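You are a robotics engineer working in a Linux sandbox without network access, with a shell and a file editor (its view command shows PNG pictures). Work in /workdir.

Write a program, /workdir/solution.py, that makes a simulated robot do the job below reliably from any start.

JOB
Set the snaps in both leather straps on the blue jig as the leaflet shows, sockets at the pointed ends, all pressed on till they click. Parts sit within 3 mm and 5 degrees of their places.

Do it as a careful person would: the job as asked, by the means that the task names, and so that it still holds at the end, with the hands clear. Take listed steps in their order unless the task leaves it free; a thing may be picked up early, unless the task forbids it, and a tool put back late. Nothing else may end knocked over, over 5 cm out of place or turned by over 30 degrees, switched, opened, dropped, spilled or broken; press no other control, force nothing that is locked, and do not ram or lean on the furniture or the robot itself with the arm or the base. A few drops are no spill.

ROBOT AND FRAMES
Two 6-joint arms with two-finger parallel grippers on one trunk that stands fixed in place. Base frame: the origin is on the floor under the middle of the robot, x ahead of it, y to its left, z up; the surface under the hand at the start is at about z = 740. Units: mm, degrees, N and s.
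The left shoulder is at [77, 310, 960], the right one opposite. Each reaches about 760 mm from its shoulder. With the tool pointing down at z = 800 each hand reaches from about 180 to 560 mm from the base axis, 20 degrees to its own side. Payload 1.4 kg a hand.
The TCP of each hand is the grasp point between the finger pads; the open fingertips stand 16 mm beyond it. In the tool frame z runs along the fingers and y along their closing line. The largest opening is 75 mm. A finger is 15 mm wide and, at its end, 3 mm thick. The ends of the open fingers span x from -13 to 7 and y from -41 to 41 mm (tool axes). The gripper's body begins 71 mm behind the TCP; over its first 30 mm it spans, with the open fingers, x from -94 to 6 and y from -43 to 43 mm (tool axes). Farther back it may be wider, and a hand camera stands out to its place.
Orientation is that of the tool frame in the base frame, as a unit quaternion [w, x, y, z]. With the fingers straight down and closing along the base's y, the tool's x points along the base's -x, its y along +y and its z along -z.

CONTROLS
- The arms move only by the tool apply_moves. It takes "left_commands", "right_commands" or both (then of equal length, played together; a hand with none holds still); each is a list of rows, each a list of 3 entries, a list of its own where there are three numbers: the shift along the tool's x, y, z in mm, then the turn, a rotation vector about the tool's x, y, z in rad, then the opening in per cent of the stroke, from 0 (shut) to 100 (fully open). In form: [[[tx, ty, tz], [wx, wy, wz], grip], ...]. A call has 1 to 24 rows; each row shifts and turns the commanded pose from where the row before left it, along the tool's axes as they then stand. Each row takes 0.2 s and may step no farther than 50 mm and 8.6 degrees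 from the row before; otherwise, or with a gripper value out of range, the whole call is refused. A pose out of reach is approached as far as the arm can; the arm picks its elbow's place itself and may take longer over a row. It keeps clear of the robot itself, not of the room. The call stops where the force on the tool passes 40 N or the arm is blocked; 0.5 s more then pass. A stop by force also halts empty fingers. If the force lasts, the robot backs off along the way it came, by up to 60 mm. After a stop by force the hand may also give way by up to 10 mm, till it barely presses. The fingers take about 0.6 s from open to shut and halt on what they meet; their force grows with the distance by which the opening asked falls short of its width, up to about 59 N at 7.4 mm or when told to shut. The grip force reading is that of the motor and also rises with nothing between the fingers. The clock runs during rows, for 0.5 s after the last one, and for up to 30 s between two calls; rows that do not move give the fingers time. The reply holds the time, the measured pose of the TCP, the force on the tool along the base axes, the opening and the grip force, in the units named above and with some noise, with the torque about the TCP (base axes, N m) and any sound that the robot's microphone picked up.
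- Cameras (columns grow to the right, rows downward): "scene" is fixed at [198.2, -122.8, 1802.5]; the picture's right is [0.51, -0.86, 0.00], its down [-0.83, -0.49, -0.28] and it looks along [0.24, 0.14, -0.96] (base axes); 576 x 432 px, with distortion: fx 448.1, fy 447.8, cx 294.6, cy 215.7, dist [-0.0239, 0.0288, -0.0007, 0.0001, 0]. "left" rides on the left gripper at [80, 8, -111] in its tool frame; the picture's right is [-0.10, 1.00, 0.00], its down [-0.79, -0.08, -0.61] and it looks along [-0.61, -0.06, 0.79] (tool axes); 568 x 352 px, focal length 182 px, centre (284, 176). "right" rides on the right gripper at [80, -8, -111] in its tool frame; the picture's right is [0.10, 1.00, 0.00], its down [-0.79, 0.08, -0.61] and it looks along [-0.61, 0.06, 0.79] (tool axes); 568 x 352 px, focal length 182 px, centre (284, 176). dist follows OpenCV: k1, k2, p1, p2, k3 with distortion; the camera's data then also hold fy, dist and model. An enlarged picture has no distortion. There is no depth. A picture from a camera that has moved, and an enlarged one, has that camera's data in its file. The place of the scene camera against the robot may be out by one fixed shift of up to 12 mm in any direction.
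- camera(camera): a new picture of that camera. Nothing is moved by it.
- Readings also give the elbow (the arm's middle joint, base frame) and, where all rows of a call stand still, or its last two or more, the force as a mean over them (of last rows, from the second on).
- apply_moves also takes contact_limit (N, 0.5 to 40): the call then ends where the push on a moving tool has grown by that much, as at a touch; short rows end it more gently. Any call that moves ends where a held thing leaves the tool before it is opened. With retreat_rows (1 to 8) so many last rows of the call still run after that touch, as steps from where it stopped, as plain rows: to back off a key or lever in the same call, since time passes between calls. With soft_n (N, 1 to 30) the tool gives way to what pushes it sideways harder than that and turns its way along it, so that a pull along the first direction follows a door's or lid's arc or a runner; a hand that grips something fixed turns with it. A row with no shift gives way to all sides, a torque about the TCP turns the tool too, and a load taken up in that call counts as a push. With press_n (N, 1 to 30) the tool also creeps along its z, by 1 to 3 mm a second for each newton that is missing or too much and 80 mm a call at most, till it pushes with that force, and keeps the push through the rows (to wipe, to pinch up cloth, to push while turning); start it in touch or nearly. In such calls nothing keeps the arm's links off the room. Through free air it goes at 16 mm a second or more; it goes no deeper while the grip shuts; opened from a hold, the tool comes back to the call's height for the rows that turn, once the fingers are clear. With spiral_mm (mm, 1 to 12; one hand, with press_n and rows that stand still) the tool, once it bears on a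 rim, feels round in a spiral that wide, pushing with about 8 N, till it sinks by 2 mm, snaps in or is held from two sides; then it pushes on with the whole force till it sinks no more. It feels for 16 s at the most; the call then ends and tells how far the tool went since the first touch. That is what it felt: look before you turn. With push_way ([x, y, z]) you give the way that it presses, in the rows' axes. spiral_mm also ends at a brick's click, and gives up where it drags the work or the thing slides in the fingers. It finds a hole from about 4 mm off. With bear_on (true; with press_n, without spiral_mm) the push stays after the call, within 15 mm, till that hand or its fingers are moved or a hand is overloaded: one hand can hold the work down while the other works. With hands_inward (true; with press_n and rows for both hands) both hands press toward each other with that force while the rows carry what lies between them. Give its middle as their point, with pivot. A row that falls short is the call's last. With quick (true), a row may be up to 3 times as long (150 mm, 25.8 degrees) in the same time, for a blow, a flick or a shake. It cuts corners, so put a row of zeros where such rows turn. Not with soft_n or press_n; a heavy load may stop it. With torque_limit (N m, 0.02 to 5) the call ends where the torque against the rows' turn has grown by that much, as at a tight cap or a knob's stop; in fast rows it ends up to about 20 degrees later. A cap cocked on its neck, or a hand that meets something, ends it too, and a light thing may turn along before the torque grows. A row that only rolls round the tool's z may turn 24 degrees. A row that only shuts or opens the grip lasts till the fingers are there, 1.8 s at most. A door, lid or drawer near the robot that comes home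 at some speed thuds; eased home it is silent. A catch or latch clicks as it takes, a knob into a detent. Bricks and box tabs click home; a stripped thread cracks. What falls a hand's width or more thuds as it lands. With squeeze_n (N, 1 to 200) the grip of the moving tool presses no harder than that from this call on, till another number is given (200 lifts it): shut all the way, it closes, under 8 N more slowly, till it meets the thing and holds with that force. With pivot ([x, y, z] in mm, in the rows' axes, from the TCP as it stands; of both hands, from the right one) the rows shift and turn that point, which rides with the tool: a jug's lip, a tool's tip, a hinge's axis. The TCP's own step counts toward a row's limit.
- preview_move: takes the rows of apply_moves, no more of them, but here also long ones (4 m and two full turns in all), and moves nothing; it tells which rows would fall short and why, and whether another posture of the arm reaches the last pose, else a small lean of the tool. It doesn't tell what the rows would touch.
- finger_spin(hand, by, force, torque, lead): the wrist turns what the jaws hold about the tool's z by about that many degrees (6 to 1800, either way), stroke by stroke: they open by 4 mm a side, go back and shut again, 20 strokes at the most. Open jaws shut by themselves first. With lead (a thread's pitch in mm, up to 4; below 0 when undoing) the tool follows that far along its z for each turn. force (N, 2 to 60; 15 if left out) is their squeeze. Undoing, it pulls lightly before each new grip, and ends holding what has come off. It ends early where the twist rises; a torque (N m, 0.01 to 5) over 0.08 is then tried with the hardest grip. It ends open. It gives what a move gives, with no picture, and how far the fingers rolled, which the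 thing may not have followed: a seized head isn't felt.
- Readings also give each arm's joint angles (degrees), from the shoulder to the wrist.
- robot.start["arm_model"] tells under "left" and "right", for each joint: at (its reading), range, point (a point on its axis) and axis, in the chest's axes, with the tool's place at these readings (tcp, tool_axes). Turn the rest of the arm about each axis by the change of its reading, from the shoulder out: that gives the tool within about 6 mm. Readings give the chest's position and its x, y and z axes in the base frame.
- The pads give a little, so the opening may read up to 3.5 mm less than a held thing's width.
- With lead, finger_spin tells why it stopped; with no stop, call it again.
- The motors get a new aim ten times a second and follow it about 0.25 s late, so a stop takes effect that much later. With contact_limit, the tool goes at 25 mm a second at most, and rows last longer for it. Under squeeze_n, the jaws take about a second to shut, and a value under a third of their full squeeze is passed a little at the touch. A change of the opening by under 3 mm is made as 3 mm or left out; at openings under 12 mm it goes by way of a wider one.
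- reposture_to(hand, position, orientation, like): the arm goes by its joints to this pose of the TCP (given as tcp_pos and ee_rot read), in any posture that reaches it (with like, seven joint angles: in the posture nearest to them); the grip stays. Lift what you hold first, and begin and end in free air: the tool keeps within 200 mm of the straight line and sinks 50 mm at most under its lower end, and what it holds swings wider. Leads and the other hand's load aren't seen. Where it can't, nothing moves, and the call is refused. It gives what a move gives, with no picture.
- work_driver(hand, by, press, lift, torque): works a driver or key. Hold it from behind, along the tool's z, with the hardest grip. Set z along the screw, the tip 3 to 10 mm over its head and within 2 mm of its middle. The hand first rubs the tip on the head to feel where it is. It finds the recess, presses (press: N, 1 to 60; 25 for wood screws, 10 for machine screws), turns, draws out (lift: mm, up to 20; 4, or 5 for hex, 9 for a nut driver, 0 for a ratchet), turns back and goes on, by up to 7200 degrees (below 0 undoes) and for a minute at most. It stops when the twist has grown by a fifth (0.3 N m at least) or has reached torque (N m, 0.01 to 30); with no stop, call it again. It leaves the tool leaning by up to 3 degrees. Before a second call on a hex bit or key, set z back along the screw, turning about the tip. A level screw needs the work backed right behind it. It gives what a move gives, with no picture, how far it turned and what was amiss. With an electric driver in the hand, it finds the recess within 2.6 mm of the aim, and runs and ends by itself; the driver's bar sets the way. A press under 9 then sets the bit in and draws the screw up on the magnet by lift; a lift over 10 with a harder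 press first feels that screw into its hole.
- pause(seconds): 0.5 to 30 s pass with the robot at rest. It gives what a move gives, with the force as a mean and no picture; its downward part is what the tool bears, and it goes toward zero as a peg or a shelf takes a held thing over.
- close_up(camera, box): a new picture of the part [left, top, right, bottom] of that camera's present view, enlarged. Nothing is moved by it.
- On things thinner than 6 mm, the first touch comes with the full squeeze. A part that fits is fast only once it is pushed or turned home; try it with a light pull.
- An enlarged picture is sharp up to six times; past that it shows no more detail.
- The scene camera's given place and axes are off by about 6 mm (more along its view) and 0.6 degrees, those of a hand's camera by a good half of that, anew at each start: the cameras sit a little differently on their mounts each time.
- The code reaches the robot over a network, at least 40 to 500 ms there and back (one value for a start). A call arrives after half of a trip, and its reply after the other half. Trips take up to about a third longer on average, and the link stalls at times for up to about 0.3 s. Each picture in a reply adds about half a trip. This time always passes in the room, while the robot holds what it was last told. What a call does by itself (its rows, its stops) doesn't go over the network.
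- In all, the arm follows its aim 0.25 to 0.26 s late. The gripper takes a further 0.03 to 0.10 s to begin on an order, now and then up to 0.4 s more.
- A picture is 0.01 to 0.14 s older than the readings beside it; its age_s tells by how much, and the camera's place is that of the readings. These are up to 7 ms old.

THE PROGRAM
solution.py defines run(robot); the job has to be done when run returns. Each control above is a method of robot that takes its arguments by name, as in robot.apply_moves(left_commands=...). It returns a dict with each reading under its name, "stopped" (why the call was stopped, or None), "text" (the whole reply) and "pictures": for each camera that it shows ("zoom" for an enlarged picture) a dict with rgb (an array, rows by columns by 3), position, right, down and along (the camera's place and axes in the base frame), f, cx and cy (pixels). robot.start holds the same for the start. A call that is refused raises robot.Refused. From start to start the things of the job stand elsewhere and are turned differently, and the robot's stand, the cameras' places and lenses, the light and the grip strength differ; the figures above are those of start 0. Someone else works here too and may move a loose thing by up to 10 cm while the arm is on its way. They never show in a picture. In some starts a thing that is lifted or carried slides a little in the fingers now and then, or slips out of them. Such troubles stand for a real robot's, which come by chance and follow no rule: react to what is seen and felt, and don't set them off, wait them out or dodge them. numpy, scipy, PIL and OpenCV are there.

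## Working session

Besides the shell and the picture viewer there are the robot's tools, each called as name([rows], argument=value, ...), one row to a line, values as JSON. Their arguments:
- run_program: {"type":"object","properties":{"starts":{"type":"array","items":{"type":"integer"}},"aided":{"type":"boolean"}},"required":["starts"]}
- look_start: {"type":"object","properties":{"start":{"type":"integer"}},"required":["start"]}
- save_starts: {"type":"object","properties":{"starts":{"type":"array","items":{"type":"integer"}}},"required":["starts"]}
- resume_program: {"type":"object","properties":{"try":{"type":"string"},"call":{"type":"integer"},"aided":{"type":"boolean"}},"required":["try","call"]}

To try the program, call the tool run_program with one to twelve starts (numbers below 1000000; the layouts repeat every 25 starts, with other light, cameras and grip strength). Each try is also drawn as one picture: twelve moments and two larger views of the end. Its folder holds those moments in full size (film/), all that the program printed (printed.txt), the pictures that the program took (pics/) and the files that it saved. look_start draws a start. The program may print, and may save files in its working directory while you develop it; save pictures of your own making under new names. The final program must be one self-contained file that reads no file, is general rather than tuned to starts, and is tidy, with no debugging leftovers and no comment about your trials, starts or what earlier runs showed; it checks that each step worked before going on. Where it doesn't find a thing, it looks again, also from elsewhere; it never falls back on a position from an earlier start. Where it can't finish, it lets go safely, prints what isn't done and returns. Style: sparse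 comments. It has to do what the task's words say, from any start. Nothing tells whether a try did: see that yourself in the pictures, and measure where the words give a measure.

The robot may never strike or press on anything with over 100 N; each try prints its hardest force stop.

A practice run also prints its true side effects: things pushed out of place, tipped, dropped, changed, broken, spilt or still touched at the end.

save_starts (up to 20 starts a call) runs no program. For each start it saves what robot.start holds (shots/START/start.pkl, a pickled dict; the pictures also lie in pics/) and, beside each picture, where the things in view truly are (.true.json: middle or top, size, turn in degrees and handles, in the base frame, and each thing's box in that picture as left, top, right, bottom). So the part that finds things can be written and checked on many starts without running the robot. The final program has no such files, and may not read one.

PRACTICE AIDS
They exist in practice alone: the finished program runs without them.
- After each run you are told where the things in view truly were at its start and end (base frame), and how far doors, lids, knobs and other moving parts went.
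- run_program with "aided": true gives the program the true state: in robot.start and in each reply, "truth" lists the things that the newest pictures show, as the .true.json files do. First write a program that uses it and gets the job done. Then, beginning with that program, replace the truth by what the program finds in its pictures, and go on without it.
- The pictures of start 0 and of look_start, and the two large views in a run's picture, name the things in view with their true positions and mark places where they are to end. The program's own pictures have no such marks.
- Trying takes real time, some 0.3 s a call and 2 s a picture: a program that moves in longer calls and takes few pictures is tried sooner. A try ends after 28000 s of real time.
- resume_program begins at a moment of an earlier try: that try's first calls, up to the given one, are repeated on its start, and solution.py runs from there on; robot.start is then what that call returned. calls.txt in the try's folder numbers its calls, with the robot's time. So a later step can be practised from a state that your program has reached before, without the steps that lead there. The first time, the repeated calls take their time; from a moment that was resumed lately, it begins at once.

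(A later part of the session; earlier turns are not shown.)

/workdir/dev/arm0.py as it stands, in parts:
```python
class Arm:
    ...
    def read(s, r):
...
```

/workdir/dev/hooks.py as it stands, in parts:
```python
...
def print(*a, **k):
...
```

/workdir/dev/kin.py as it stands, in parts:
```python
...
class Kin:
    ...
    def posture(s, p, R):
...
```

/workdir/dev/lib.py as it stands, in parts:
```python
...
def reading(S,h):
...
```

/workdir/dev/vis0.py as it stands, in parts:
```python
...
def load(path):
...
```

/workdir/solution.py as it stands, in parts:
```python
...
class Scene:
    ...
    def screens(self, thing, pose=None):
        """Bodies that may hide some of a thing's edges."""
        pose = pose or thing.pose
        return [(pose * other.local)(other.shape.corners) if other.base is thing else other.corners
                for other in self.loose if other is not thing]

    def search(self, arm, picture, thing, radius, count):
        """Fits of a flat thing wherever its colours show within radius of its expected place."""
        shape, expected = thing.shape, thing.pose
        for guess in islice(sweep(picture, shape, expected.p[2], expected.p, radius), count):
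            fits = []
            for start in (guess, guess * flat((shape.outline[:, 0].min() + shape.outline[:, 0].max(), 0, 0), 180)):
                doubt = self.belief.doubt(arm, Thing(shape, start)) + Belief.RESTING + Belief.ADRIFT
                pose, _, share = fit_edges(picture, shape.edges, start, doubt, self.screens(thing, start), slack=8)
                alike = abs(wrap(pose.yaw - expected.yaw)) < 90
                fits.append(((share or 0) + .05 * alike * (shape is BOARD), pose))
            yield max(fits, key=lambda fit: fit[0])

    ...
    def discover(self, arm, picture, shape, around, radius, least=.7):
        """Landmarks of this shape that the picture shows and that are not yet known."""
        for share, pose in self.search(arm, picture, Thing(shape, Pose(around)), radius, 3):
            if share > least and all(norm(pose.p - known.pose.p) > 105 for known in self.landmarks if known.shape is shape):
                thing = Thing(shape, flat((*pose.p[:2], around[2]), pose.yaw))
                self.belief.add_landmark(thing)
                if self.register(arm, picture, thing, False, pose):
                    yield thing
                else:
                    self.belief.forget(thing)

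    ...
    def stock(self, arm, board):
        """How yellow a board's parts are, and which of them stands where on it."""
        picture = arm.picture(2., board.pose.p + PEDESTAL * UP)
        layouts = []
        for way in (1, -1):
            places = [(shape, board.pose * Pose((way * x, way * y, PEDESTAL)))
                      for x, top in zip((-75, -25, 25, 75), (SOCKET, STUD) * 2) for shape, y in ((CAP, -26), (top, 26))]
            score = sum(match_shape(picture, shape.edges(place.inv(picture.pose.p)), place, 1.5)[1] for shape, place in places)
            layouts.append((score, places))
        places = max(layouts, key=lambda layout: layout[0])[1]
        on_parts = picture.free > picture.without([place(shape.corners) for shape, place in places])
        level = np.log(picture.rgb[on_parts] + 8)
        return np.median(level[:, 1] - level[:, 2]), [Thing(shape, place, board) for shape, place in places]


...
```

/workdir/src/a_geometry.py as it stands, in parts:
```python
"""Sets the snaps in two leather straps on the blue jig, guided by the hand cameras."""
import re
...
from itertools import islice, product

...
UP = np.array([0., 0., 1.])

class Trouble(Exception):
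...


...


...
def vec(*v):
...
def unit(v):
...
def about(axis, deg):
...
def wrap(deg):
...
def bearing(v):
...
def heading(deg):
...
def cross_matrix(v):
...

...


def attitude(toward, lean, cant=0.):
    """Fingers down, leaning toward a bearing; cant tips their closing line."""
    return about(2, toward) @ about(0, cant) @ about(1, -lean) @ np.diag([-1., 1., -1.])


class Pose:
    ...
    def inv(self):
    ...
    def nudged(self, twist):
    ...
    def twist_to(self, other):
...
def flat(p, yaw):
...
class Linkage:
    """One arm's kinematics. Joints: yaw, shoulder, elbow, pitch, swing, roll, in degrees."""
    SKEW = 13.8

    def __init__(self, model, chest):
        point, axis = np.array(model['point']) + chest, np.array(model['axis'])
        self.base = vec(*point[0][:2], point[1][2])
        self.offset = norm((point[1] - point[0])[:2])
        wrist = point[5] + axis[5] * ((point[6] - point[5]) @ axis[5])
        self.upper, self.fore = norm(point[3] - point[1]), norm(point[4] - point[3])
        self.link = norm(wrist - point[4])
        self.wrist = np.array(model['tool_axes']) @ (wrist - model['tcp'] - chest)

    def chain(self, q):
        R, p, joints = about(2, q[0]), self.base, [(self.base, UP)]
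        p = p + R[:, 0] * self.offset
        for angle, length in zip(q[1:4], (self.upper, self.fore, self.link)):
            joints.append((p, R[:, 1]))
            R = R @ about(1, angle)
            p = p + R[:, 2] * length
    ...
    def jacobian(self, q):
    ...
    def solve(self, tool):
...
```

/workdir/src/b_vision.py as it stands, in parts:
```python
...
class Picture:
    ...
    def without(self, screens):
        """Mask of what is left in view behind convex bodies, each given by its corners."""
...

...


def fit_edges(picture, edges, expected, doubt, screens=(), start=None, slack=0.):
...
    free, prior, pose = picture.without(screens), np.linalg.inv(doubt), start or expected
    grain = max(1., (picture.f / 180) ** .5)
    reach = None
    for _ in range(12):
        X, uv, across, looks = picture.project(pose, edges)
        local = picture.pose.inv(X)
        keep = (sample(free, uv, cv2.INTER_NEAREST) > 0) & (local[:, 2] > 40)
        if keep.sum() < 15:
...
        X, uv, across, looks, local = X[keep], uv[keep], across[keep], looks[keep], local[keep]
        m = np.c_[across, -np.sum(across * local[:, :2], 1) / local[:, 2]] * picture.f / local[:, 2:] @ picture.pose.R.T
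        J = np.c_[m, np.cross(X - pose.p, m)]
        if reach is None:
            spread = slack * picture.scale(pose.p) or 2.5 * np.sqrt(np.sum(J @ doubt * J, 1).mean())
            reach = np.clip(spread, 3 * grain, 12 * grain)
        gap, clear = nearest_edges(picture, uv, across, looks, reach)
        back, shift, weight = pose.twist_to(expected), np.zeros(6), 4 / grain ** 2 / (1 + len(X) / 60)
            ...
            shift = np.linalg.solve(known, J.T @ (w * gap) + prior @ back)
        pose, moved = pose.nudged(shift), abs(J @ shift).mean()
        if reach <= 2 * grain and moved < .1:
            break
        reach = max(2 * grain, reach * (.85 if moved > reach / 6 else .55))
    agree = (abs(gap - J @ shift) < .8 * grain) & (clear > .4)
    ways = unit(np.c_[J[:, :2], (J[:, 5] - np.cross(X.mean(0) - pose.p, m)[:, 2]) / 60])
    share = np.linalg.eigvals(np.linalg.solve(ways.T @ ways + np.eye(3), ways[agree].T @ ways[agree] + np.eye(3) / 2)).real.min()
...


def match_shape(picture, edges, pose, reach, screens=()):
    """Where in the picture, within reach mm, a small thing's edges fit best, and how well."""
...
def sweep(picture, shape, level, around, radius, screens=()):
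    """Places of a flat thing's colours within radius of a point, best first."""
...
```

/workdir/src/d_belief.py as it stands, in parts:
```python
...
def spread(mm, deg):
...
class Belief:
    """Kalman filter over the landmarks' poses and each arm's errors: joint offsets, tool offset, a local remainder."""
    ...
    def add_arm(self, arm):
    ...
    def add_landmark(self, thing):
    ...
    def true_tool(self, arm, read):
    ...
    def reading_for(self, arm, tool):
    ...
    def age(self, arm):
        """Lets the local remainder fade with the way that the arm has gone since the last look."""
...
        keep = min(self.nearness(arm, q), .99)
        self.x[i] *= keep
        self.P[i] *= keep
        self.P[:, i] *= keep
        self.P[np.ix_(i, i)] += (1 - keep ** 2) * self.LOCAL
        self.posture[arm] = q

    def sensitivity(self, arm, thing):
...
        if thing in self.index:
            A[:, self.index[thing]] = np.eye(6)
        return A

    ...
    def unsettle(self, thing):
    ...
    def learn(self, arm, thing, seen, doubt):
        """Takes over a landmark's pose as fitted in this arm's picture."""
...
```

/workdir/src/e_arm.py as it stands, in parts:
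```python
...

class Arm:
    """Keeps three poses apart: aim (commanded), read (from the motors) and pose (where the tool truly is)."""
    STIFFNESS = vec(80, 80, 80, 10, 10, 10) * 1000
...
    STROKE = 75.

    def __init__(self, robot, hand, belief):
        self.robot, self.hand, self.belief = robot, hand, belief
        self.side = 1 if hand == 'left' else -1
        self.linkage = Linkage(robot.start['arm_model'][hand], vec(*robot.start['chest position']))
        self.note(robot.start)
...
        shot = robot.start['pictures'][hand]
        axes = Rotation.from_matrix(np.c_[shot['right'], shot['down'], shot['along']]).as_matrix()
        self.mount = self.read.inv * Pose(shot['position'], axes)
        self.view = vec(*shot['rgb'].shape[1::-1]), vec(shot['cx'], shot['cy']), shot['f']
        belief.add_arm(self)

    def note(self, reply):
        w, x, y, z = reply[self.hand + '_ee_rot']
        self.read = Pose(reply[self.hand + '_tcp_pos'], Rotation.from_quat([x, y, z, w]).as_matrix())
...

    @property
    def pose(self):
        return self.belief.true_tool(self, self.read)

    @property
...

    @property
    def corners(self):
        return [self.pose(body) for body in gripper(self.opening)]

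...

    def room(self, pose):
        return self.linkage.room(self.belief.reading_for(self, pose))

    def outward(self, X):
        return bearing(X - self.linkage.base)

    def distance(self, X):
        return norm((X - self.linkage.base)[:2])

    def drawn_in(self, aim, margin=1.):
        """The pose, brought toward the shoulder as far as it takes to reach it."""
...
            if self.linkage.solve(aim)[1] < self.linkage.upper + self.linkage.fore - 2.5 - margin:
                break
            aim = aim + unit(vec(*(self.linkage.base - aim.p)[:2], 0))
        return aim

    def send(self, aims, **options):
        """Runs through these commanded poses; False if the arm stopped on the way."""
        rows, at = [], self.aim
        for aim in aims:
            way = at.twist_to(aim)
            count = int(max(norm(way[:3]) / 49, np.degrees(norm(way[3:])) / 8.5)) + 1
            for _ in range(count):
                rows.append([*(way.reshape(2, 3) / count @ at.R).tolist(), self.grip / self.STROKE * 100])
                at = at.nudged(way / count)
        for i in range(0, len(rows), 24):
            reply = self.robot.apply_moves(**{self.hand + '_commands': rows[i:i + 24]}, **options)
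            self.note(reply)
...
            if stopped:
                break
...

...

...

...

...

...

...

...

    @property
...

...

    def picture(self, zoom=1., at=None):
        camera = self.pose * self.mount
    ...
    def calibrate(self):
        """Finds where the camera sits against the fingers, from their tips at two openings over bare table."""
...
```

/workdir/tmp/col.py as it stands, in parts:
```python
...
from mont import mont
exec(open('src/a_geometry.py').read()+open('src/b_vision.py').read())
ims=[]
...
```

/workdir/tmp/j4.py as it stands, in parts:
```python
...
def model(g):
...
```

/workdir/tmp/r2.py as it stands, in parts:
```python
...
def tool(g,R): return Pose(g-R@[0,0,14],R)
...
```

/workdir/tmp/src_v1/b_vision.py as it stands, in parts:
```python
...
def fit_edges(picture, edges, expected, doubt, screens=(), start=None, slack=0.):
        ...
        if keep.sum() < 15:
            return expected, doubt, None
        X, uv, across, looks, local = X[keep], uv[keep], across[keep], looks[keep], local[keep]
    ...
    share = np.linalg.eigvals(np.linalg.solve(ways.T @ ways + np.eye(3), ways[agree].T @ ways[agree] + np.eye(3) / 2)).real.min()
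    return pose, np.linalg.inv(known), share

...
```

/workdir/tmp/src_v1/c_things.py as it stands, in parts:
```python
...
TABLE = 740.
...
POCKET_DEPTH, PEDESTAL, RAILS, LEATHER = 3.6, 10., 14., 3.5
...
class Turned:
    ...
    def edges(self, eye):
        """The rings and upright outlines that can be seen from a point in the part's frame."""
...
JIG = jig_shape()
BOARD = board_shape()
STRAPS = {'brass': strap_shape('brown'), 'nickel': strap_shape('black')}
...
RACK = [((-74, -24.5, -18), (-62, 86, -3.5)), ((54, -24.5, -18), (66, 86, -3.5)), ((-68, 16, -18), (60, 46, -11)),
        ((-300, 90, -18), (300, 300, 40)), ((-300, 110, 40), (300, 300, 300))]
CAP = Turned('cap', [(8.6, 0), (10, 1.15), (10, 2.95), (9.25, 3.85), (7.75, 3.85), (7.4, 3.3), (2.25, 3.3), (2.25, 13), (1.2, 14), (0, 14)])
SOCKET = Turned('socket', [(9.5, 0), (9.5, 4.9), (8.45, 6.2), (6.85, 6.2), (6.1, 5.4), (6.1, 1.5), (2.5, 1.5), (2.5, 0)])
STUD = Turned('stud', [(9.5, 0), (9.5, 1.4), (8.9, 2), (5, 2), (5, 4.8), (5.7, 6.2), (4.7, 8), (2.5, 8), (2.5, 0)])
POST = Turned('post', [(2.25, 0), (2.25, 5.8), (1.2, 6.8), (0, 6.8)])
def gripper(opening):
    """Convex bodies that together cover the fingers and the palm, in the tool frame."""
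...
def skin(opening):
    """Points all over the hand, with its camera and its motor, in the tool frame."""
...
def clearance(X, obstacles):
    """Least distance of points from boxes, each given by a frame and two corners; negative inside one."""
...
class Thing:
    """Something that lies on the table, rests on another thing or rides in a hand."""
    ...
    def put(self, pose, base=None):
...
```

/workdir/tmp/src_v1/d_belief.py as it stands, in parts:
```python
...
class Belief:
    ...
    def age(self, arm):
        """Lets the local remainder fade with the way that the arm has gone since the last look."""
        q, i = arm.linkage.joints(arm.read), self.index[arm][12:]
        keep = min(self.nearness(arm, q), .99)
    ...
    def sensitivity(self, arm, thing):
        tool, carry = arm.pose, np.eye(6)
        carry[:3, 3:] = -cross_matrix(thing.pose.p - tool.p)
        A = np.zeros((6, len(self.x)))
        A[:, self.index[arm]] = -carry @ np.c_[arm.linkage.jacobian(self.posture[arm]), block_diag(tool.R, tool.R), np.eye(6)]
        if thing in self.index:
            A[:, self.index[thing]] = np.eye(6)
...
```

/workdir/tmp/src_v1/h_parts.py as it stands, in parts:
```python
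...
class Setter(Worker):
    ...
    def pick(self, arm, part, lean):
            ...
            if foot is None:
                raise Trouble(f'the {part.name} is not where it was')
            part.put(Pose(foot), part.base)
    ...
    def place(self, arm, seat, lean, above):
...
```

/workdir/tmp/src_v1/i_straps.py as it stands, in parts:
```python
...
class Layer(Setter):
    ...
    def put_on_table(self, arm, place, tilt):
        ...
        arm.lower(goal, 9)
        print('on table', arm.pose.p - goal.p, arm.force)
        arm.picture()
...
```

```bash
cd /workdir && cp -r src tmp/src_v1 && python3 - <<'EOF'
import re
p='src/e_arm.py'; s=open(p).read()
a=s.index("class Arm:"); b=s.index("    def picture(self")
new='''class Arm:
    """Keeps three poses apart: aim (commanded), read (from the motors) and pose (where the tool truly is)."""
    STIFFNESS = vec(80, 80, 80, 10, 10, 10) * 1000
    FRICTION = vec(.3, 1., .55, .45, .45, .4)
    SCATTER = vec(.09, .18, .24, .18, .13, .12)
    STROKE = 75.

    def __init__(self, robot, hand, belief):
        self.robot, self.hand, self.belief = robot, hand, belief
        self.side = 1 if hand == 'left' else -1
        self.linkage = Linkage(robot.start['arm_model'][hand], vec(*robot.start['chest position']))
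        self.note(robot.start)
        self.aim, self.grip, self.load = self.read, self.STROKE, None
        shot = robot.start['pictures'][hand]
        axes = Rotation.from_matrix(np.c_[shot['right'], shot['down'], shot['along']]).as_matrix()
        self.mount = self.read.inv * Pose(shot['position'], axes)
        self.view = vec(*shot['rgb'].shape[1::-1]), vec(shot['cx'], shot['cy']), shot['f']
        belief.add_arm(self)

    def note(self, reply):
        w, x, y, z = reply[self.hand + '_ee_rot']
        self.read = Pose(reply[self.hand + '_tcp_pos'], Rotation.from_quat([x, y, z, w]).as_matrix())
        self.opening = reply[self.hand + '_gripper_width']
        self.clicked = bool(re.search('heard:.*(snap|click)', reply['text']))

    @property
    def pose(self):
        return self.belief.true_tool(self, self.read)

    @property
    def joints(self):
        return self.linkage.joints(self.read)

    @property
    def corners(self):
        return [self.pose(body) for body in gripper(self.opening)]

    def joints_for(self, pose):
        return self.linkage.joints(self.belief.reading_for(self, pose))

    def room(self, pose):
        return self.linkage.room(self.belief.reading_for(self, pose))

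    def outward(self, X):
        return bearing(X - self.linkage.base)

    def distance(self, X):
        return norm((X - self.linkage.base)[:2])

    def drawn_in(self, aim, margin=1.):
        """The pose, brought toward the shoulder as far as it takes to reach it."""
        for _ in range(200):
            if self.linkage.solve(aim)[1] < self.linkage.upper + self.linkage.fore - 2.5 - margin:
                break
            aim = aim + unit(vec(*(self.linkage.base - aim.p)[:2], 0))
        return aim

    def send(self, aims, **options):
        """Runs through these commanded poses; False if the arm stopped on the way."""
        rows, at = [], self.aim
        for aim in aims:
            way = at.twist_to(aim)
            count = int(max(norm(way[:3]) / 49, np.degrees(norm(way[3:])) / 8.5)) + 1
            for _ in range(count):
                rows.append([*(way.reshape(2, 3) / count @ at.R).tolist(), self.grip / self.STROKE * 100])
                at = at.nudged(way / count)
        for i in range(0, len(rows), 24):
            reply = self.robot.apply_moves(**{self.hand + '_commands': rows[i:i + 24]}, **options)
            self.note(reply)
            stopped = reply['stopped'] or 'out of reach' in reply['text']
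            if stopped:
                break
        self.aim = self.read if stopped else at
        if self.load and self.opening < 1.2:
            raise Setback(f'the {self.load.name} has slipped out')
        return not stopped

    def set_grip(self, opening, **options):
        self.grip = float(np.clip(opening, 0, self.STROKE))
        self.send([self.aim], **options)

    def route(self, start, goal):
        a, b = self.linkage.joints(start), self.linkage.joints(goal)
        count = int(max(abs(b - a).max() / 6, norm(goal.p - start.p) / 35)) + 1
        poses = [self.linkage.pose(a + (b - a) * k / count) for k in range(1, count)]
        floor = min(start.p[2], goal.p[2])
        return [self.drawn_in(p + max(floor - p.p[2], 0) * UP) for p in poses] + [goal]

    def travel(self, goal):
        """Goes through free air, by its joints."""
        goal = self.drawn_in(self.belief.reading_for(self, goal))
        for _ in range(3):
            if self.send(self.route(self.aim, goal)):
                return
        raise Trouble(f'the {self.hand} arm does not get through')

    def nudge(self, turn, free=True, pace=.7):
        """Turns the joints: the command leads each past its friction, then falls back so that it rests."""
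        start, turn = self.joints, turn * (abs(turn) > .04)
        count = min(int(abs(turn[:3]).max() / pace) + 1, 12)
        steps = [start + np.sign(turn) * self.FRICTION + turn * min(k / count, 1) for k in range(1, count + 3)]
        if self.send([self.drawn_in(self.linkage.pose(q), -1.5) for q in steps + [start + turn]]) and free:
            miss = self.joints - self.linkage.joints(self.aim)
            self.aim = self.linkage.pose(self.joints - np.clip(.65 * miss, -self.SCATTER, self.SCATTER))

    def shift(self, way, **options):
        self.nudge(self.linkage.joints(self.drawn_in(self.read + way)) - self.joints, **options)

    def rise(self, height):
        """Goes up until the TCP is this high."""
        if height > self.pose.p[2] + 4:
            self.shift((height - self.pose.p[2]) * UP, pace=1.5)

    def leverage(self, q, point):
        """Twist of a point in the tool's frame for a degree of each joint."""
        return np.radians(carried(self.linkage.pose(q).R @ point) @ self.linkage.jacobian(q))

    @property
    def tip(self):
        return self.load.local.p if self.load else vec(0, 0, 16)

    def settle(self, goal, mm, deg=2.5, slack=0., tries=12):
        """Works the soft joints onto a pose, moving no more of them than needed; slack is allowed along the shoulder's arc."""
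        target, axes = self.joints_for(goal), (goal * self.load.local).R if self.load else np.eye(3)
        effect = block_diag(axes.T, axes.T) @ self.leverage(target, self.tip)
        arc = effect[:, 1] / effect[2, 1]
        effect = np.linalg.solve(np.linalg.cholesky(spread(mm, deg) + slack ** 2 * np.outer(arc, arc)), effect)
        noise = (norm(effect, axis=0) * self.SCATTER) ** 2
        for _ in range(tries):
            miss = effect @ (target - self.joints)
            if norm(miss) < 1:
                return True
            plans = []
            for chosen in product((0, 1), repeat=6):
                turn = np.linalg.pinv(effect * chosen) @ miss
                left = norm(miss - effect @ turn)
                plans.append(((left > .75, left ** 2 + .15 * noise @ chosen), turn))
            self.nudge(min(plans, key=lambda plan: plan[0])[1])
        return norm(effect @ (target - self.joints)) < 1.5

    def over(self, goal, height):
        """The pose from which the shoulder alone lets the tool down onto the goal."""
        q = self.joints_for(goal)
        back = q + np.eye(6)[1] * height / self.leverage(q, self.tip)[2, 1]
        return self.belief.true_tool(self, self.linkage.pose(back))

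    def dip(self, depth):
        """Sinks by the shoulder alone, which adds no scatter to the side; it bears lightly on what it meets."""
        self.nudge(-np.eye(6)[1] * depth / self.leverage(self.joints, self.tip)[2, 1], free=False, pace=.4)

    def push(self, rest, force):
        """Winds up the joints from these angles till the tip pushes with a force; False if they cannot."""
        wind = np.degrees(np.degrees(self.leverage(rest, self.tip)[:3]).T @ force / self.STIFFNESS)
        aim = self.linkage.pose(rest + wind)
        return abs(wind).max() < 11.3 and self.send([self.aim.nudged(self.aim.twist_to(aim) / 2), aim, aim])

    def relax(self):
        for _ in range(2):
            self.send([self.aim.nudged(self.aim.twist_to(self.read) / 2), self.read])

'''
s=s[:a]+new+s[b:]
open(p,'w').write(s)

p='src/a_geometry.py'; s=open(p).read()
s=s.replace('from itertools import islice, product','import re\nfrom collections import namedtuple\nfrom itertools import islice, product')
s=s.replace('''class Trouble(Exception):
    pass
''','''class Trouble(Exception):
    """The job cannot go on."""


class Setback(Trouble):
    """A step has not worked and may be tried again."""
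''')
s=s.replace('''def attitude(''','''def carried(lever):
    """Turns a twist about one point into the twist about a point that lies lever away."""
    return np.block([[np.eye(3), -cross_matrix(lever)], [np.zeros((3, 3)), np.eye(3)]])


def attitude(''')
open(p,'w').write(s)

p='src/d_belief.py'; s=open(p).read()
s=s.replace('''        tool, carry = arm.pose, np.eye(6)
        carry[:3, 3:] = -cross_matrix(thing.pose.p - tool.p)
        A = np.zeros((6, len(self.x)))
        A[:, self.index[arm]] = -carry @ np.c_[arm.linkage.jacobian(self.posture[arm]), block_diag(tool.R, tool.R), np.eye(6)]
''','''        tool, A = arm.pose, np.zeros((6, len(self.x)))
        errors = np.c_[arm.linkage.jacobian(self.posture[arm]), block_diag(tool.R, tool.R), np.eye(6)]
        A[:, self.index[arm]] = -carried(thing.pose.p - tool.p) @ errors
''')
s=s.replace("q, i = arm.linkage.joints(arm.read), self.index[arm][12:]","q, i = arm.joints, self.index[arm][12:]")
open(p,'w').write(s)

p='src/b_vision.py'; s=open(p).read()
s=s.replace('''def fit_edges(picture, edges, expected, doubt, screens=(), start=None, slack=0.):
    """Pose that lays a thing's edges on the picture's, its covariance, and the share of the edges that agree."""''','''# Share is the part of the edges that agree among those that fix the least certain direction; bulk is that among all.
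Fit = namedtuple('Fit', 'pose doubt share bulk')


def fit_edges(picture, edges, expected, doubt, screens=(), start=None, slack=0.):
    """The pose that lays a thing's edges on the picture's."""''')
s=s.replace("return expected, doubt, None","return Fit(expected, doubt, 0., 0.)")
s=s.replace("return pose, np.linalg.inv(known), share","return Fit(pose, np.linalg.inv(known), share, agree.mean())")
open(p,'w').write(s)
EOF
cat > src/f_scene.py <<'EOF'


# ---------------------------------------------------------------- what is where

class Scene:
    def __init__(self, robot):
        self.belief = Belief()
        self.arms = [Arm(robot, hand, self.belief) for hand in ('left', 'right')]
        self.jig, self.rack, self.boards, self.parts, self.straps = None, None, [], [], {}

    @property
    def landmarks(self):
        return list(self.belief.origin)

    @property
    def loose(self):
        return [*self.parts, *self.straps.values()]

    def obstacles(self, but=None):
        boxes = [(thing.pose, *block) for thing in self.landmarks if thing is not but for block in thing.shape.blocks]
        return boxes + [(self.rack, *block) for block in RACK if self.rack]

    def screens(self, thing, pose=None):
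        """Bodies that may hide some of a thing's edges."""
        pose = pose or thing.pose
        return [(pose * other.local)(other.shape.corners) if other.base is thing else other.corners
                for other in self.loose if other is not thing and other.pose.p[2] + other.shape.corners[:, 2].max() > pose.p[2] + .5]

    def fit(self, arm, picture, thing, start=None):
        doubt = self.belief.doubt(arm, thing)
        return fit_edges(picture, thing.shape.edges, thing.pose, doubt, self.screens(thing, start), start, 2 if start else 0)

    def search(self, arm, picture, thing, radius, count):
        """Fits of a flat thing wherever its colours show within radius of its expected place."""
        shape, expected = thing.shape, thing.pose
        reverse = flat((shape.outline[:, 0].min() + shape.outline[:, 0].max(), 0, 0), 180)
        for guess in islice(sweep(picture, shape, expected.p[2], expected.p, radius), count):
            doubt = self.belief.doubt(arm, Thing(shape, guess)) + Belief.RESTING + Belief.ADRIFT
            fits = [fit_edges(picture, shape.edges, start, doubt, self.screens(thing, start), slack=8)
                    for start in (guess, guess * reverse) if shape is not BOARD or abs(wrap(start.yaw - expected.yaw)) <= 90]
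            yield max(fits, key=lambda fit: fit.share)

    def adopt(self, arm, picture, thing, fit):
        self.belief.learn(arm, thing, fit.pose, fit.doubt)
        picture.pose = arm.pose * arm.mount

    def register(self, arm, picture, thing, care):
        """Fits a landmark: 'seek' also looks for it elsewhere, 'track' trusts that it is in place, 'aside' takes a clear fit only."""
        fit = self.fit(arm, picture, thing)
        if care == 'seek' and fit.share < .7:
            for found in self.search(arm, picture, thing, 130, 2):
                if found.share > max(fit.share + .1, .55):
                    way = thing.pose.twist_to(found.pose)
                    if way @ np.linalg.solve(self.belief.doubt(arm, thing), way) > 60:
                        self.belief.unsettle(thing)
                    fit = self.fit(arm, picture, thing, found.pose)
                    break
        if fit.share < (.7 if care == 'aside' else .45) and not (care == 'track' and fit.bulk > .65):
            return False
        self.adopt(arm, picture, thing, fit)
        return True

    def look(self, arm, needed=None, care='track'):
        """A wide picture, by which the arm finds its true pose against the landmarks in view; None if the needed one is not there."""
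        self.belief.age(arm)
        picture = arm.picture()
        if needed and not self.register(arm, picture, needed, care):
            return None
        for rank, thing in enumerate(sorted(self.landmarks, key=lambda thing: norm(thing.pose.p - arm.pose.p))):
            if thing is not needed and thing.shape.height > 5 and (rank == 0 or norm((thing.pose.p - arm.pose.p)[:2]) < 220):
                self.register(arm, picture, thing, 'seek' if rank == 0 and not needed else 'aside')
        return picture

    def discover(self, arm, picture, shape, around, radius, least=.7):
        """Landmarks of this shape that the picture shows and that are not yet known."""
        for found in self.search(arm, picture, Thing(shape, Pose(around)), radius, 3):
            if found.share > least and all(norm(found.pose.p - known.pose.p) > 105 for known in self.landmarks if known.shape is shape):
                thing = Thing(shape, flat((*found.pose.p[:2], around[2]), found.pose.yaw))
                self.belief.add_landmark(thing)
                self.adopt(arm, picture, thing, self.fit(arm, picture, thing, found.pose))
                yield thing

    def close_up(self, arm, X):
        return arm.picture(np.clip(norm(X - (arm.pose * arm.mount).p) / 36, 1.5, 6), X + 4 * UP)

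    def match(self, picture, part, pose, reach):
        others = [other.corners for other in self.loose if other is not part and other.pose.p[2] > pose.p[2] + 5]
        return match_shape(picture, part.shape.edges(pose.inv(picture.pose.p)), pose, reach, others)

    def spot(self, picture, part, reach=4., level=None):
        """Where a part's foot is, if it stands at this level; None if it is not near its expected place."""
        uv, score = self.match(picture, part, part.pose, reach)
        if score < .15:
            return None
        ray = picture.ray(uv)
        return picture.pose.p + ray * ((level or part.pose.p[2]) - picture.pose.p[2]) / ray[2]

    def update(self, picture, part, **options):
        """Brings a part's place up to date, on its base or in the fingers."""
        foot = self.spot(picture, part, **options)
        if foot is None:
            raise Setback(f'the {part.name} is not where it was')
        part.put(Pose(foot, part.pose.R), part.base)

    def fit_held(self, arm, picture, doubt):
        """The same for a held strap, with a doubt about the grasp point in the strap's axes."""
        strap = arm.load
        carry = carried(strap.pose.p - arm.pose([0, 0, 14])) @ block_diag(strap.pose.R, strap.pose.R)
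        fit = fit_edges(picture, strap.shape.edges, strap.pose, carry @ doubt @ carry.T)
        if fit.share > .3:
            strap.put(fit.pose, arm)
        return fit.share > .3

    def stock(self, arm, board):
        """How yellow a board's parts are, and which of them stands where on it."""
        picture = arm.picture(2., board.pose.p + PEDESTAL * UP)
        layouts = []
        for way in (1, -1):
            places = [(shape, board.pose * Pose((way * x, way * y, PEDESTAL)))
                      for x, top in zip((-75, -25, 25, 75), (SOCKET, STUD) * 2) for shape, y in ((CAP, -26), (top, 26))]
            score = sum(match_shape(picture, shape.edges(place.inv(picture.pose.p)), place, 1.5)[1] for shape, place in places)
            layouts.append((score, places))
        places = max(layouts, key=lambda layout: layout[0])[1]
        on_parts = picture.free > picture.without([place(shape.corners) for shape, place in places])
        level = np.log(picture.rgb[on_parts] + 8)
        return np.median(level[:, 1] - level[:, 2]), [Thing(shape, place, board) for shape, place in places]
EOF
```

```text
(no output)
```

```bash
cd /workdir && python3 - <<'EOF'
p='src/a_geometry.py'; s=open(p).read()
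s=s.replace('''        self.wrist = np.array(model['tool_axes']) @ (wrist - model['tcp'] - chest)
''','''        self.wrist = np.array(model['tool_axes']) @ (wrist - model['tcp'] - chest)
        q = self.joints(Pose(model['tcp'] + chest, np.transpose(model['tool_axes'])))
        self.signs = np.sign([a @ b for a, (_, b) in zip(axis[self.MOTORS], self.chain(q)[1])])
        self.zero = q - self.signs * np.array(model['at'])[self.MOTORS]

    def angles(self, readings):
        return self.zero + self.signs * np.array(readings)[self.MOTORS]
''').replace("    SKEW = 13.8\n","    SKEW = 13.8\n    MOTORS = [0, 1, 3, 4, 5, 6]\n")
open(p,'w').write(s)
p='src/e_arm.py'; s=open(p).read()
s=s.replace('''        self.opening = reply[self.hand + '_gripper_width']
''','''        self.opening, self.angles = reply[self.hand + '_gripper_width'], self.linkage.angles(reply[self.hand + '_joint angles'])
''')
s=s.replace("start, turn = self.joints, turn * (abs(turn) > .04)","start, turn = self.angles, turn * (abs(turn) > .04)")
s=s.replace('''            miss = self.joints - self.linkage.joints(self.aim)
            self.aim = self.linkage.pose(self.joints - np.clip(.65 * miss, -self.SCATTER, self.SCATTER))''','''            miss = self.angles - self.linkage.joints(self.aim)
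            self.aim = self.linkage.pose(self.angles - np.clip(.65 * miss, -self.SCATTER, self.SCATTER))''')
open(p,'w').write(s)
EOF
cat > tmp/k1.py <<'EOF'
import sys; sys.path.insert(0,'dev')
from lib import *
for k in (0,9,5):
  S=pickle.load(open(f'shots/{k}/start.pkl','rb'))
  for h in ('left','right'):
    L=Linkage(S['arm_model'][h],vec(*S['chest position'])); print(h,L.signs,L.zero,L.angles(S[h+'_joint angles'])-L.joints(reading(S,h)),L.upper,L.fore,L.link,L.wrist,L.base)
EOF
python3 tmp/k1.py
cat > src/g_job.py <<'EOF'


# ---------------------------------------------------------------- getting about

CARRY = TABLE + 75


class Worker:
    def __init__(self, robot):
        self.scene = Scene(robot)
        self.arms, self.active = self.scene.arms, None

    def park(self, arm):
        arm.rise(CARRY + 20)
        arm.travel(Pose((250, 380 * arm.side, 880), attitude(20 * arm.side, 0)))

    def take_up(self, arm):
        """Lets this arm work, with the other one out of its way."""
        if self.active not in (None, arm):
            self.park(self.active)
        self.active = arm

    def nearest(self, X):
        return min(self.arms, key=lambda arm: arm.distance(X))

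    def fly(self, arm, goal):
        self.take_up(arm)
        arm.rise(CARRY)
        arm.travel(goal + max(CARRY - goal.p[2], 0) * UP)

    def overlook(self, arm, X, back=60., height=130., turn=0.):
        """Brings the hand to where its camera sees a point clear of the fingers."""
        toward = arm.outward(X)
        lean = 5 if turn else np.clip((arm.distance(X) - 440) / 6, 10, 35)
        self.fly(arm, Pose(X - heading(toward) * back + height * UP, attitude(toward + turn, lean)))

    def locate(self, arm, thing):
        """Looks for a landmark from one place after another."""
        for vantage in ((20, 130, 0), (30, 210, 0), (0, 170, 55), (0, 170, -55), (110, 240, 0)):
            self.overlook(arm, thing.pose.p, *vantage)
            picture = self.scene.look(arm, thing, 'seek')
            if picture:
                return picture
        raise Trouble(f'the {thing.name} is not found')

    def hover(self, arm, thing, goal):
        """Brings the hand to a pose that depends on a landmark, and makes sure that this is still where it was."""
        care = 'seek'
        for _ in range(4):
            self.fly(arm, goal())
            picture = self.scene.look(arm, thing, care)
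            if picture and norm((goal().p - arm.pose.p)[:2]) < 30:
                return picture
            if not picture:
                self.locate(arm, thing)
            if arm.room(goal()) < -25:
                break
            care = 'track'
        raise Setback(f'the {arm.hand} hand does not get to its place')

    def check(self, arm, thing):
        picture = self.scene.look(arm, thing)
        if not picture:
            raise Setback(f'the {thing.name} is not where it was')
        return picture

    def close_in(self, arm, thing, goal, mm, **options):
        """Settles on a pose that depends on a landmark till a new look agrees."""
        for _ in range(4):
            before = goal()
            settled, believed = arm.settle(before, mm, **options), arm.pose
            picture = self.check(arm, thing)
            if settled and norm((believed.inv * before).p - (arm.pose.inv * goal()).p) < .3 + np.min(mm) * .7:
                return picture
        raise Setback(f'the {arm.hand} hand does not come to rest')

    def survey(self):
        scene = self.scene
        for arm in self.arms:
            self.park(arm)
        for arm in self.arms:
            for x, y in ((250, 340), (230, 260), (260, 200)):
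                arm.travel(Pose((x, y * arm.side, 845), attitude(10 * arm.side, 0)))
                if arm.calibrate():
                    break
            else:
                raise Trouble(f'the {arm.hand} fingertips are not seen')
        for x, y, toward, lean in ((330, 230, -12, 28), (330, 350, 15, 25), (380, 90, -25, 22)):
            for arm in self.arms:
                self.take_up(arm)
                arm.grip = 20
                arm.travel(Pose((x, y * arm.side, 990), attitude(toward * arm.side, lean)))
                picture = scene.look(arm)
                scene.jig = scene.jig or next(scene.discover(arm, picture, JIG, vec(480, 0, TABLE + JIG.height), 400), None)
                scene.boards += scene.discover(arm, picture, BOARD, vec(480, 0, TABLE + BOARD.height), 520)
            if scene.jig and len(scene.boards) >= 2:
                break
        else:
            raise Trouble('the jig and the two boards with the parts are not all found')
        stocks = []
        for board in sorted(scene.boards, key=lambda board: board.pose.p[1]):
            arm = self.nearest(board.pose.p)
            self.locate(arm, board)
            stocks.append(scene.stock(arm, board))
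        for metal, (_, parts) in zip(('nickel', 'brass'), sorted(stocks, key=lambda stock: stock[0])):
            scene.parts += [Thing(part.shape, part.pose, part.base, metal) for part in parts]
        self.find_straps()

    def find_straps(self):
        scene, level = self.scene, TABLE + RAILS + LEATHER
        for y in (0, -110, 110, -220, 220):
            around = vec(660, y, level)
            arm = self.nearest(around)
            self.overlook(arm, around, 90, 170)
            picture = scene.look(arm)
            for metal, shape in STRAPS.items():
                if metal not in scene.straps and (metal == 'brass' or 'brass' in scene.straps):
                    near = (around, 220) if metal == 'brass' else (scene.straps['brass'].pose([0, 64, 0]), 30)
                    for strap in islice(scene.discover(arm, picture, shape, *near, least=.45), 1):
                        scene.straps[metal] = strap
            if len(scene.straps) == 2:
                scene.rack = scene.straps['brass'].pose
                return
        raise Trouble('the straps are not found')
EOF
cat > src/h_parts.py <<'EOF'


# ---------------------------------------------------------------- caps, sockets and studs

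# Opening before and after the grip, height of the fingertips over the part's foot, squeeze.
Grip = namedtuple('Grip', 'wide shut height squeeze')
GRIPS = {CAP: Grip(24, 3.3, 5.7, 30), SOCKET: Grip(33, 16.5, 1.8, 200), STUD: Grip(26, 9.2, 3.2, 200)}
POST_HEIGHT = 6.6


def grip_pose(arm, shape, foot, lean):
    toward = arm.outward(foot)
    R = attitude(toward, lean)
    corner = foot + GRIPS[shape].height * UP - heading(toward) * np.clip(6.5 - lean / 7, 1.5, 5)
    return Pose(corner - R @ [6.5, 0, 16], R)


def place_pose(arm, foot):
    held = arm.load.local
    R = about(2, arm.outward(foot) - bearing(-held.R[0])) @ held.R.T
    return Pose(foot - R @ held.p, R)


def lean_for(arm, shape, *feet):
    """The least lean that leaves the arm room at all these places; infinite if it does not reach them."""
    for lean in range(10, 39, 2):
        if all(arm.room(grip_pose(arm, shape, foot + 12 * UP, lean)) > min(18, 62 - 1.5 * lean) for foot in feet):
            return lean
    return np.inf


class Setter(Worker):
    def fetch(self, part, seat):
        """Picks a part up, if possible with a hand that also reaches its seat."""
        for feet in ((part.pose.p, self.scene.jig.pose(seat)), (part.pose.p,)):
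            arm = min(self.arms, key=lambda arm: (lean_for(arm, part.shape, *feet), arm.distance(feet[-1])))
            if lean_for(arm, part.shape, *feet) < np.inf:
                return self.pick(arm, part, lean_for(arm, part.shape, *feet))
        raise Trouble(f'the {part.name} is out of reach')

    def pick(self, arm, part, lean):
        scene, grip, base = self.scene, GRIPS[part.shape], part.base
        print('pick', part.name, arm.hand, lean)
        goal = lambda height=0: grip_pose(arm, part.shape, part.pose.p, lean) + height * UP
        arm.grip = grip.wide
        self.hover(arm, base, lambda: goal(40))
        scene.update(scene.close_up(arm, part.pose.p), part, reach=5)
        arm.settle(goal(14), 2.5)
        self.check(arm, base)
        scene.update(scene.close_up(arm, part.pose.p), part)
        self.close_in(arm, base, goal, (1.4, 1.4, 1))
        print(' at', arm.pose.p - goal().p)
        arm.set_grip(0, squeeze_n=grip.squeeze)
        print(' shut', arm.opening)
        if abs(arm.opening - grip.shut) > 1.5:
            arm.set_grip(grip.wide)
            raise Setback(f'the {part.name} does not sit in the fingers')
        before = part.pose
        scene.look(arm, base)
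        scene.update(scene.close_up(arm, part.pose.p), part)
        part.put(part.pose, arm)
        arm.load = part
        print(' held', part.pose.p - before.p, part.local.p, arm.pose.p - goal().p)
        arm.shift(14 * UP, pace=.4)

    def release(self, arm, pose, base):
        part, arm.load = arm.load, None
        part.put(pose, base)
        arm.set_grip(arm.opening + 11)
        arm.shift(20 * UP)

    def put_by(self, arm, seat):
        """Stands the part on the table, where the hand that reaches its seat can take it."""
        scene, part, foot = self.scene, arm.load, self.scene.jig.pose(seat)
        other, points, obstacles = self.nearest(foot), skin(GRIPS[part.shape].wide), scene.obstacles()
        lean = lean_for(other, part.shape, foot)
        spots = sorted((vec(x, y, TABLE) for x in range(250, 561, 15) for y in range(-300, 301, 15)),
                       key=lambda spot: norm(spot - scene.jig.pose.p) + spot[0] / 2)
        for spot in spots if lean < np.inf else ():
            tools = (arm, place_pose(arm, spot)), (other, grip_pose(other, part.shape, spot, lean))
            if all(hand.room(tool) > 15 and clearance(tool(points), obstacles) > 18 for hand, tool in tools):
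                print('relay at', spot)
                goal = place_pose(arm, spot)
                self.hover(arm, None, lambda: goal + 45 * UP)
                scene.update(scene.close_up(arm, part.pose.p), part)
                self.close_in(arm, None, lambda: arm.over(goal, 7), 2.5)
                arm.dip(12)
                print(' on table', part.pose.p)
                self.release(arm, Pose((*part.pose.p[:2], TABLE)), None)
                return
        raise Trouble(f'the place for the {part.name} is out of reach')

    def land(self, arm, seat, mouth):
        """Lets the part down into a pocket or onto a post whose mouth lies so high over the seat; gives the seat as seen."""
        scene, jig, part = self.scene, self.scene.jig, arm.load
        goal = lambda height: place_pose(arm, jig.pose(seat) + (mouth + height) * UP)
        self.hover(arm, jig, lambda: goal(36))
        arm.settle(goal(17), 2.5)
        self.check(arm, jig)
        picture = scene.close_up(arm, part.pose.p - 8 * UP)
        before = part.local.p
        scene.update(picture, part)
        print(' in hand', part.local.p - before)
        if part.shape is not CAP:
            foot = scene.spot(picture, Thing(POST, jig.pose * Pose(seat)), 2.5)
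            if foot is None:
                raise Setback(f'the post for the {part.name} is not seen')
            print(' post', jig.pose.inv(foot) - seat)
            seat = seat + np.clip(jig.pose.inv(foot) - seat, -1, 1)
        self.close_in(arm, jig, lambda: arm.over(goal(0), 5.5), .45, slack=2)
        print(' over', jig.pose.inv(part.pose.p) - seat)
        arm.dip(jig.pose.inv(part.pose.p)[2] - seat[2] + (3 if part.shape is CAP else -1.5))
        print(' down', jig.pose.inv(part.pose.p) - seat)
        return seat

    def height_over(self, arm, seat):
        self.check(arm, self.scene.jig)
        self.scene.update(self.scene.close_up(arm, arm.load.pose.p), arm.load)
        off = self.scene.jig.pose.inv(arm.load.pose.p) - seat
        print(' SEEN', arm.load.name, arm.hand, about(2, -arm.outward(arm.pose.p)) @ self.scene.jig.pose.R @ off)
        return off[2]

    def seat_cap(self, arm, seat):
        scene, cap = self.scene, arm.load
        self.land(arm, seat, POCKET_DEPTH - .6)
        if self.height_over(arm, seat) > 2.6:
            raise Setback(f'the {cap.name} has missed its pocket')
        self.release(arm, scene.jig.pose * Pose(seat), scene.jig)
        self.check(arm, scene.jig)
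        scene.update(scene.close_up(arm, cap.pose.p), cap)
        print(' lies', cap.local.p - seat)
        if norm(cap.local.p - seat) > 1.6:
            raise Setback(f'the {cap.name} does not lie in its pocket')

    def seat_top(self, arm, seat):
        scene, top = self.scene, arm.load
        seat = self.land(arm, seat, POST_HEIGHT - 1)
        foot = scene.jig.pose(seat)
        rest, outward = arm.joints_for(arm.pose + (foot - top.pose.p)), heading(arm.outward(foot))
        # Past the first push the post holds the part, and a push along the fingers spares the wrist.
        slant = np.clip(arm.pose.R[:, 2] @ outward - .17, 0, .27)
        for force in (3, 7, 11, 14, 17, 20, 22, 24, 26, 28):
            pushed = arm.push(rest, force * (outward * slant * (force > 11) - UP))
            clicked, astray = arm.clicked, force > 10 and top.pose.p[2] - foot[2] > 5 - .22 * force
            print('  press', force, pushed, clicked, top.pose.p - foot)
            if clicked or astray or not pushed:
                break
        arm.relax()
        if not (clicked or arm.clicked):
            height = self.height_over(arm, seat)
            if height > 3.5:
                scene.update(scene.close_up(arm, top.pose.p), top, level=foot[2] + POST_HEIGHT)
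                arm.shift(14 * UP)
            else:
                self.release(arm, Pose(foot), scene.jig)
            raise Setback(f'the {top.name} has not clicked')
        self.height_over(arm, seat)
        self.release(arm, Pose(foot), scene.jig)

    def set_part(self, part, seat):
        for _ in range(10):
            try:
                if part.base not in self.arms:
                    self.fetch(part, seat)
                arm = part.base
                if arm.room(place_pose(arm, self.scene.jig.pose(seat))) < 2:
                    self.put_by(arm, seat)
                else:
                    return (self.seat_cap if part.shape is CAP else self.seat_top)(arm, seat)
            except Setback as setback:
                print('SETBACK', setback)
                reason = setback
                if part.base in self.arms and part.base.opening < 1.2:
                    raise Trouble(reason)
        raise Trouble(reason)
EOF
```

```text
left [-1.  1.  1.  1.  1. -1.] [ -0.     0.01 -13.77  13.75 -90.01  -0.01] [-0.04 -0.12  0.08 -0.08  0.03 -0.03] 264.0126890889906 252.16671072923168 73.93957701265305 [ -44.07    0.02 -166.39] [ 60.  300.  960.1]
right [ 1.  1.  1.  1. -1.  1.] [  0.     0.01 -13.79  13.77  90.    -0.  ] [-0.02  0.01 -0.11  0.09 -0.04  0.1 ] 263.99382568537476 252.17920215592721 74.05401189085629 [ -43.98   -0.   -166.33] [  60.  -300.   960.1]
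left [-1.  1.  1.  1.  1. -1.] [ -0.    -0.   -13.77  13.77 -90.01  -0.  ] [ 0.03 -0.09  0.03  0.04 -0.    0.07] 263.9551098198328 252.22309569109643 73.98999414005074 [ -44.02   -0.   -166.28] [ 59.8 300.1 960. ]
right [ 1.  1.  1.  1. -1.  1.] [  0.01  -0.02 -13.73  13.76  90.     0.01] [-0.02  0.01 -0.06  0.07  0.08 -0.04] 264.03295248888907 252.3110183880205 73.94826840497939 [ -44.02   -0.01 -166.37] [  59.8 -299.9  960. ]
left [-1.  1.  1.  1.  1. -1.] [ -0.01  -0.   -13.73  13.74 -90.    -0.01] [ 0.02  0.04  0.01 -0.   -0.02 -0.1 ] 264.0440493554058 252.1961538168257 73.95070483022377 [ -43.97    0.02 -166.3 ] [ 60.1 300.  960. ]
right [ 1.  1.  1.  1. -1.  1.] [ -0.01  -0.03 -13.72  13.75  90.     0.  ] [-0.09  0.06 -0.07  0.09  0.08 -0.07] 263.99329536940894 252.27407714626565 73.99381306186619 [ -43.92   -0.06 -166.3 ] [  60.1 -300.   960. ]
```

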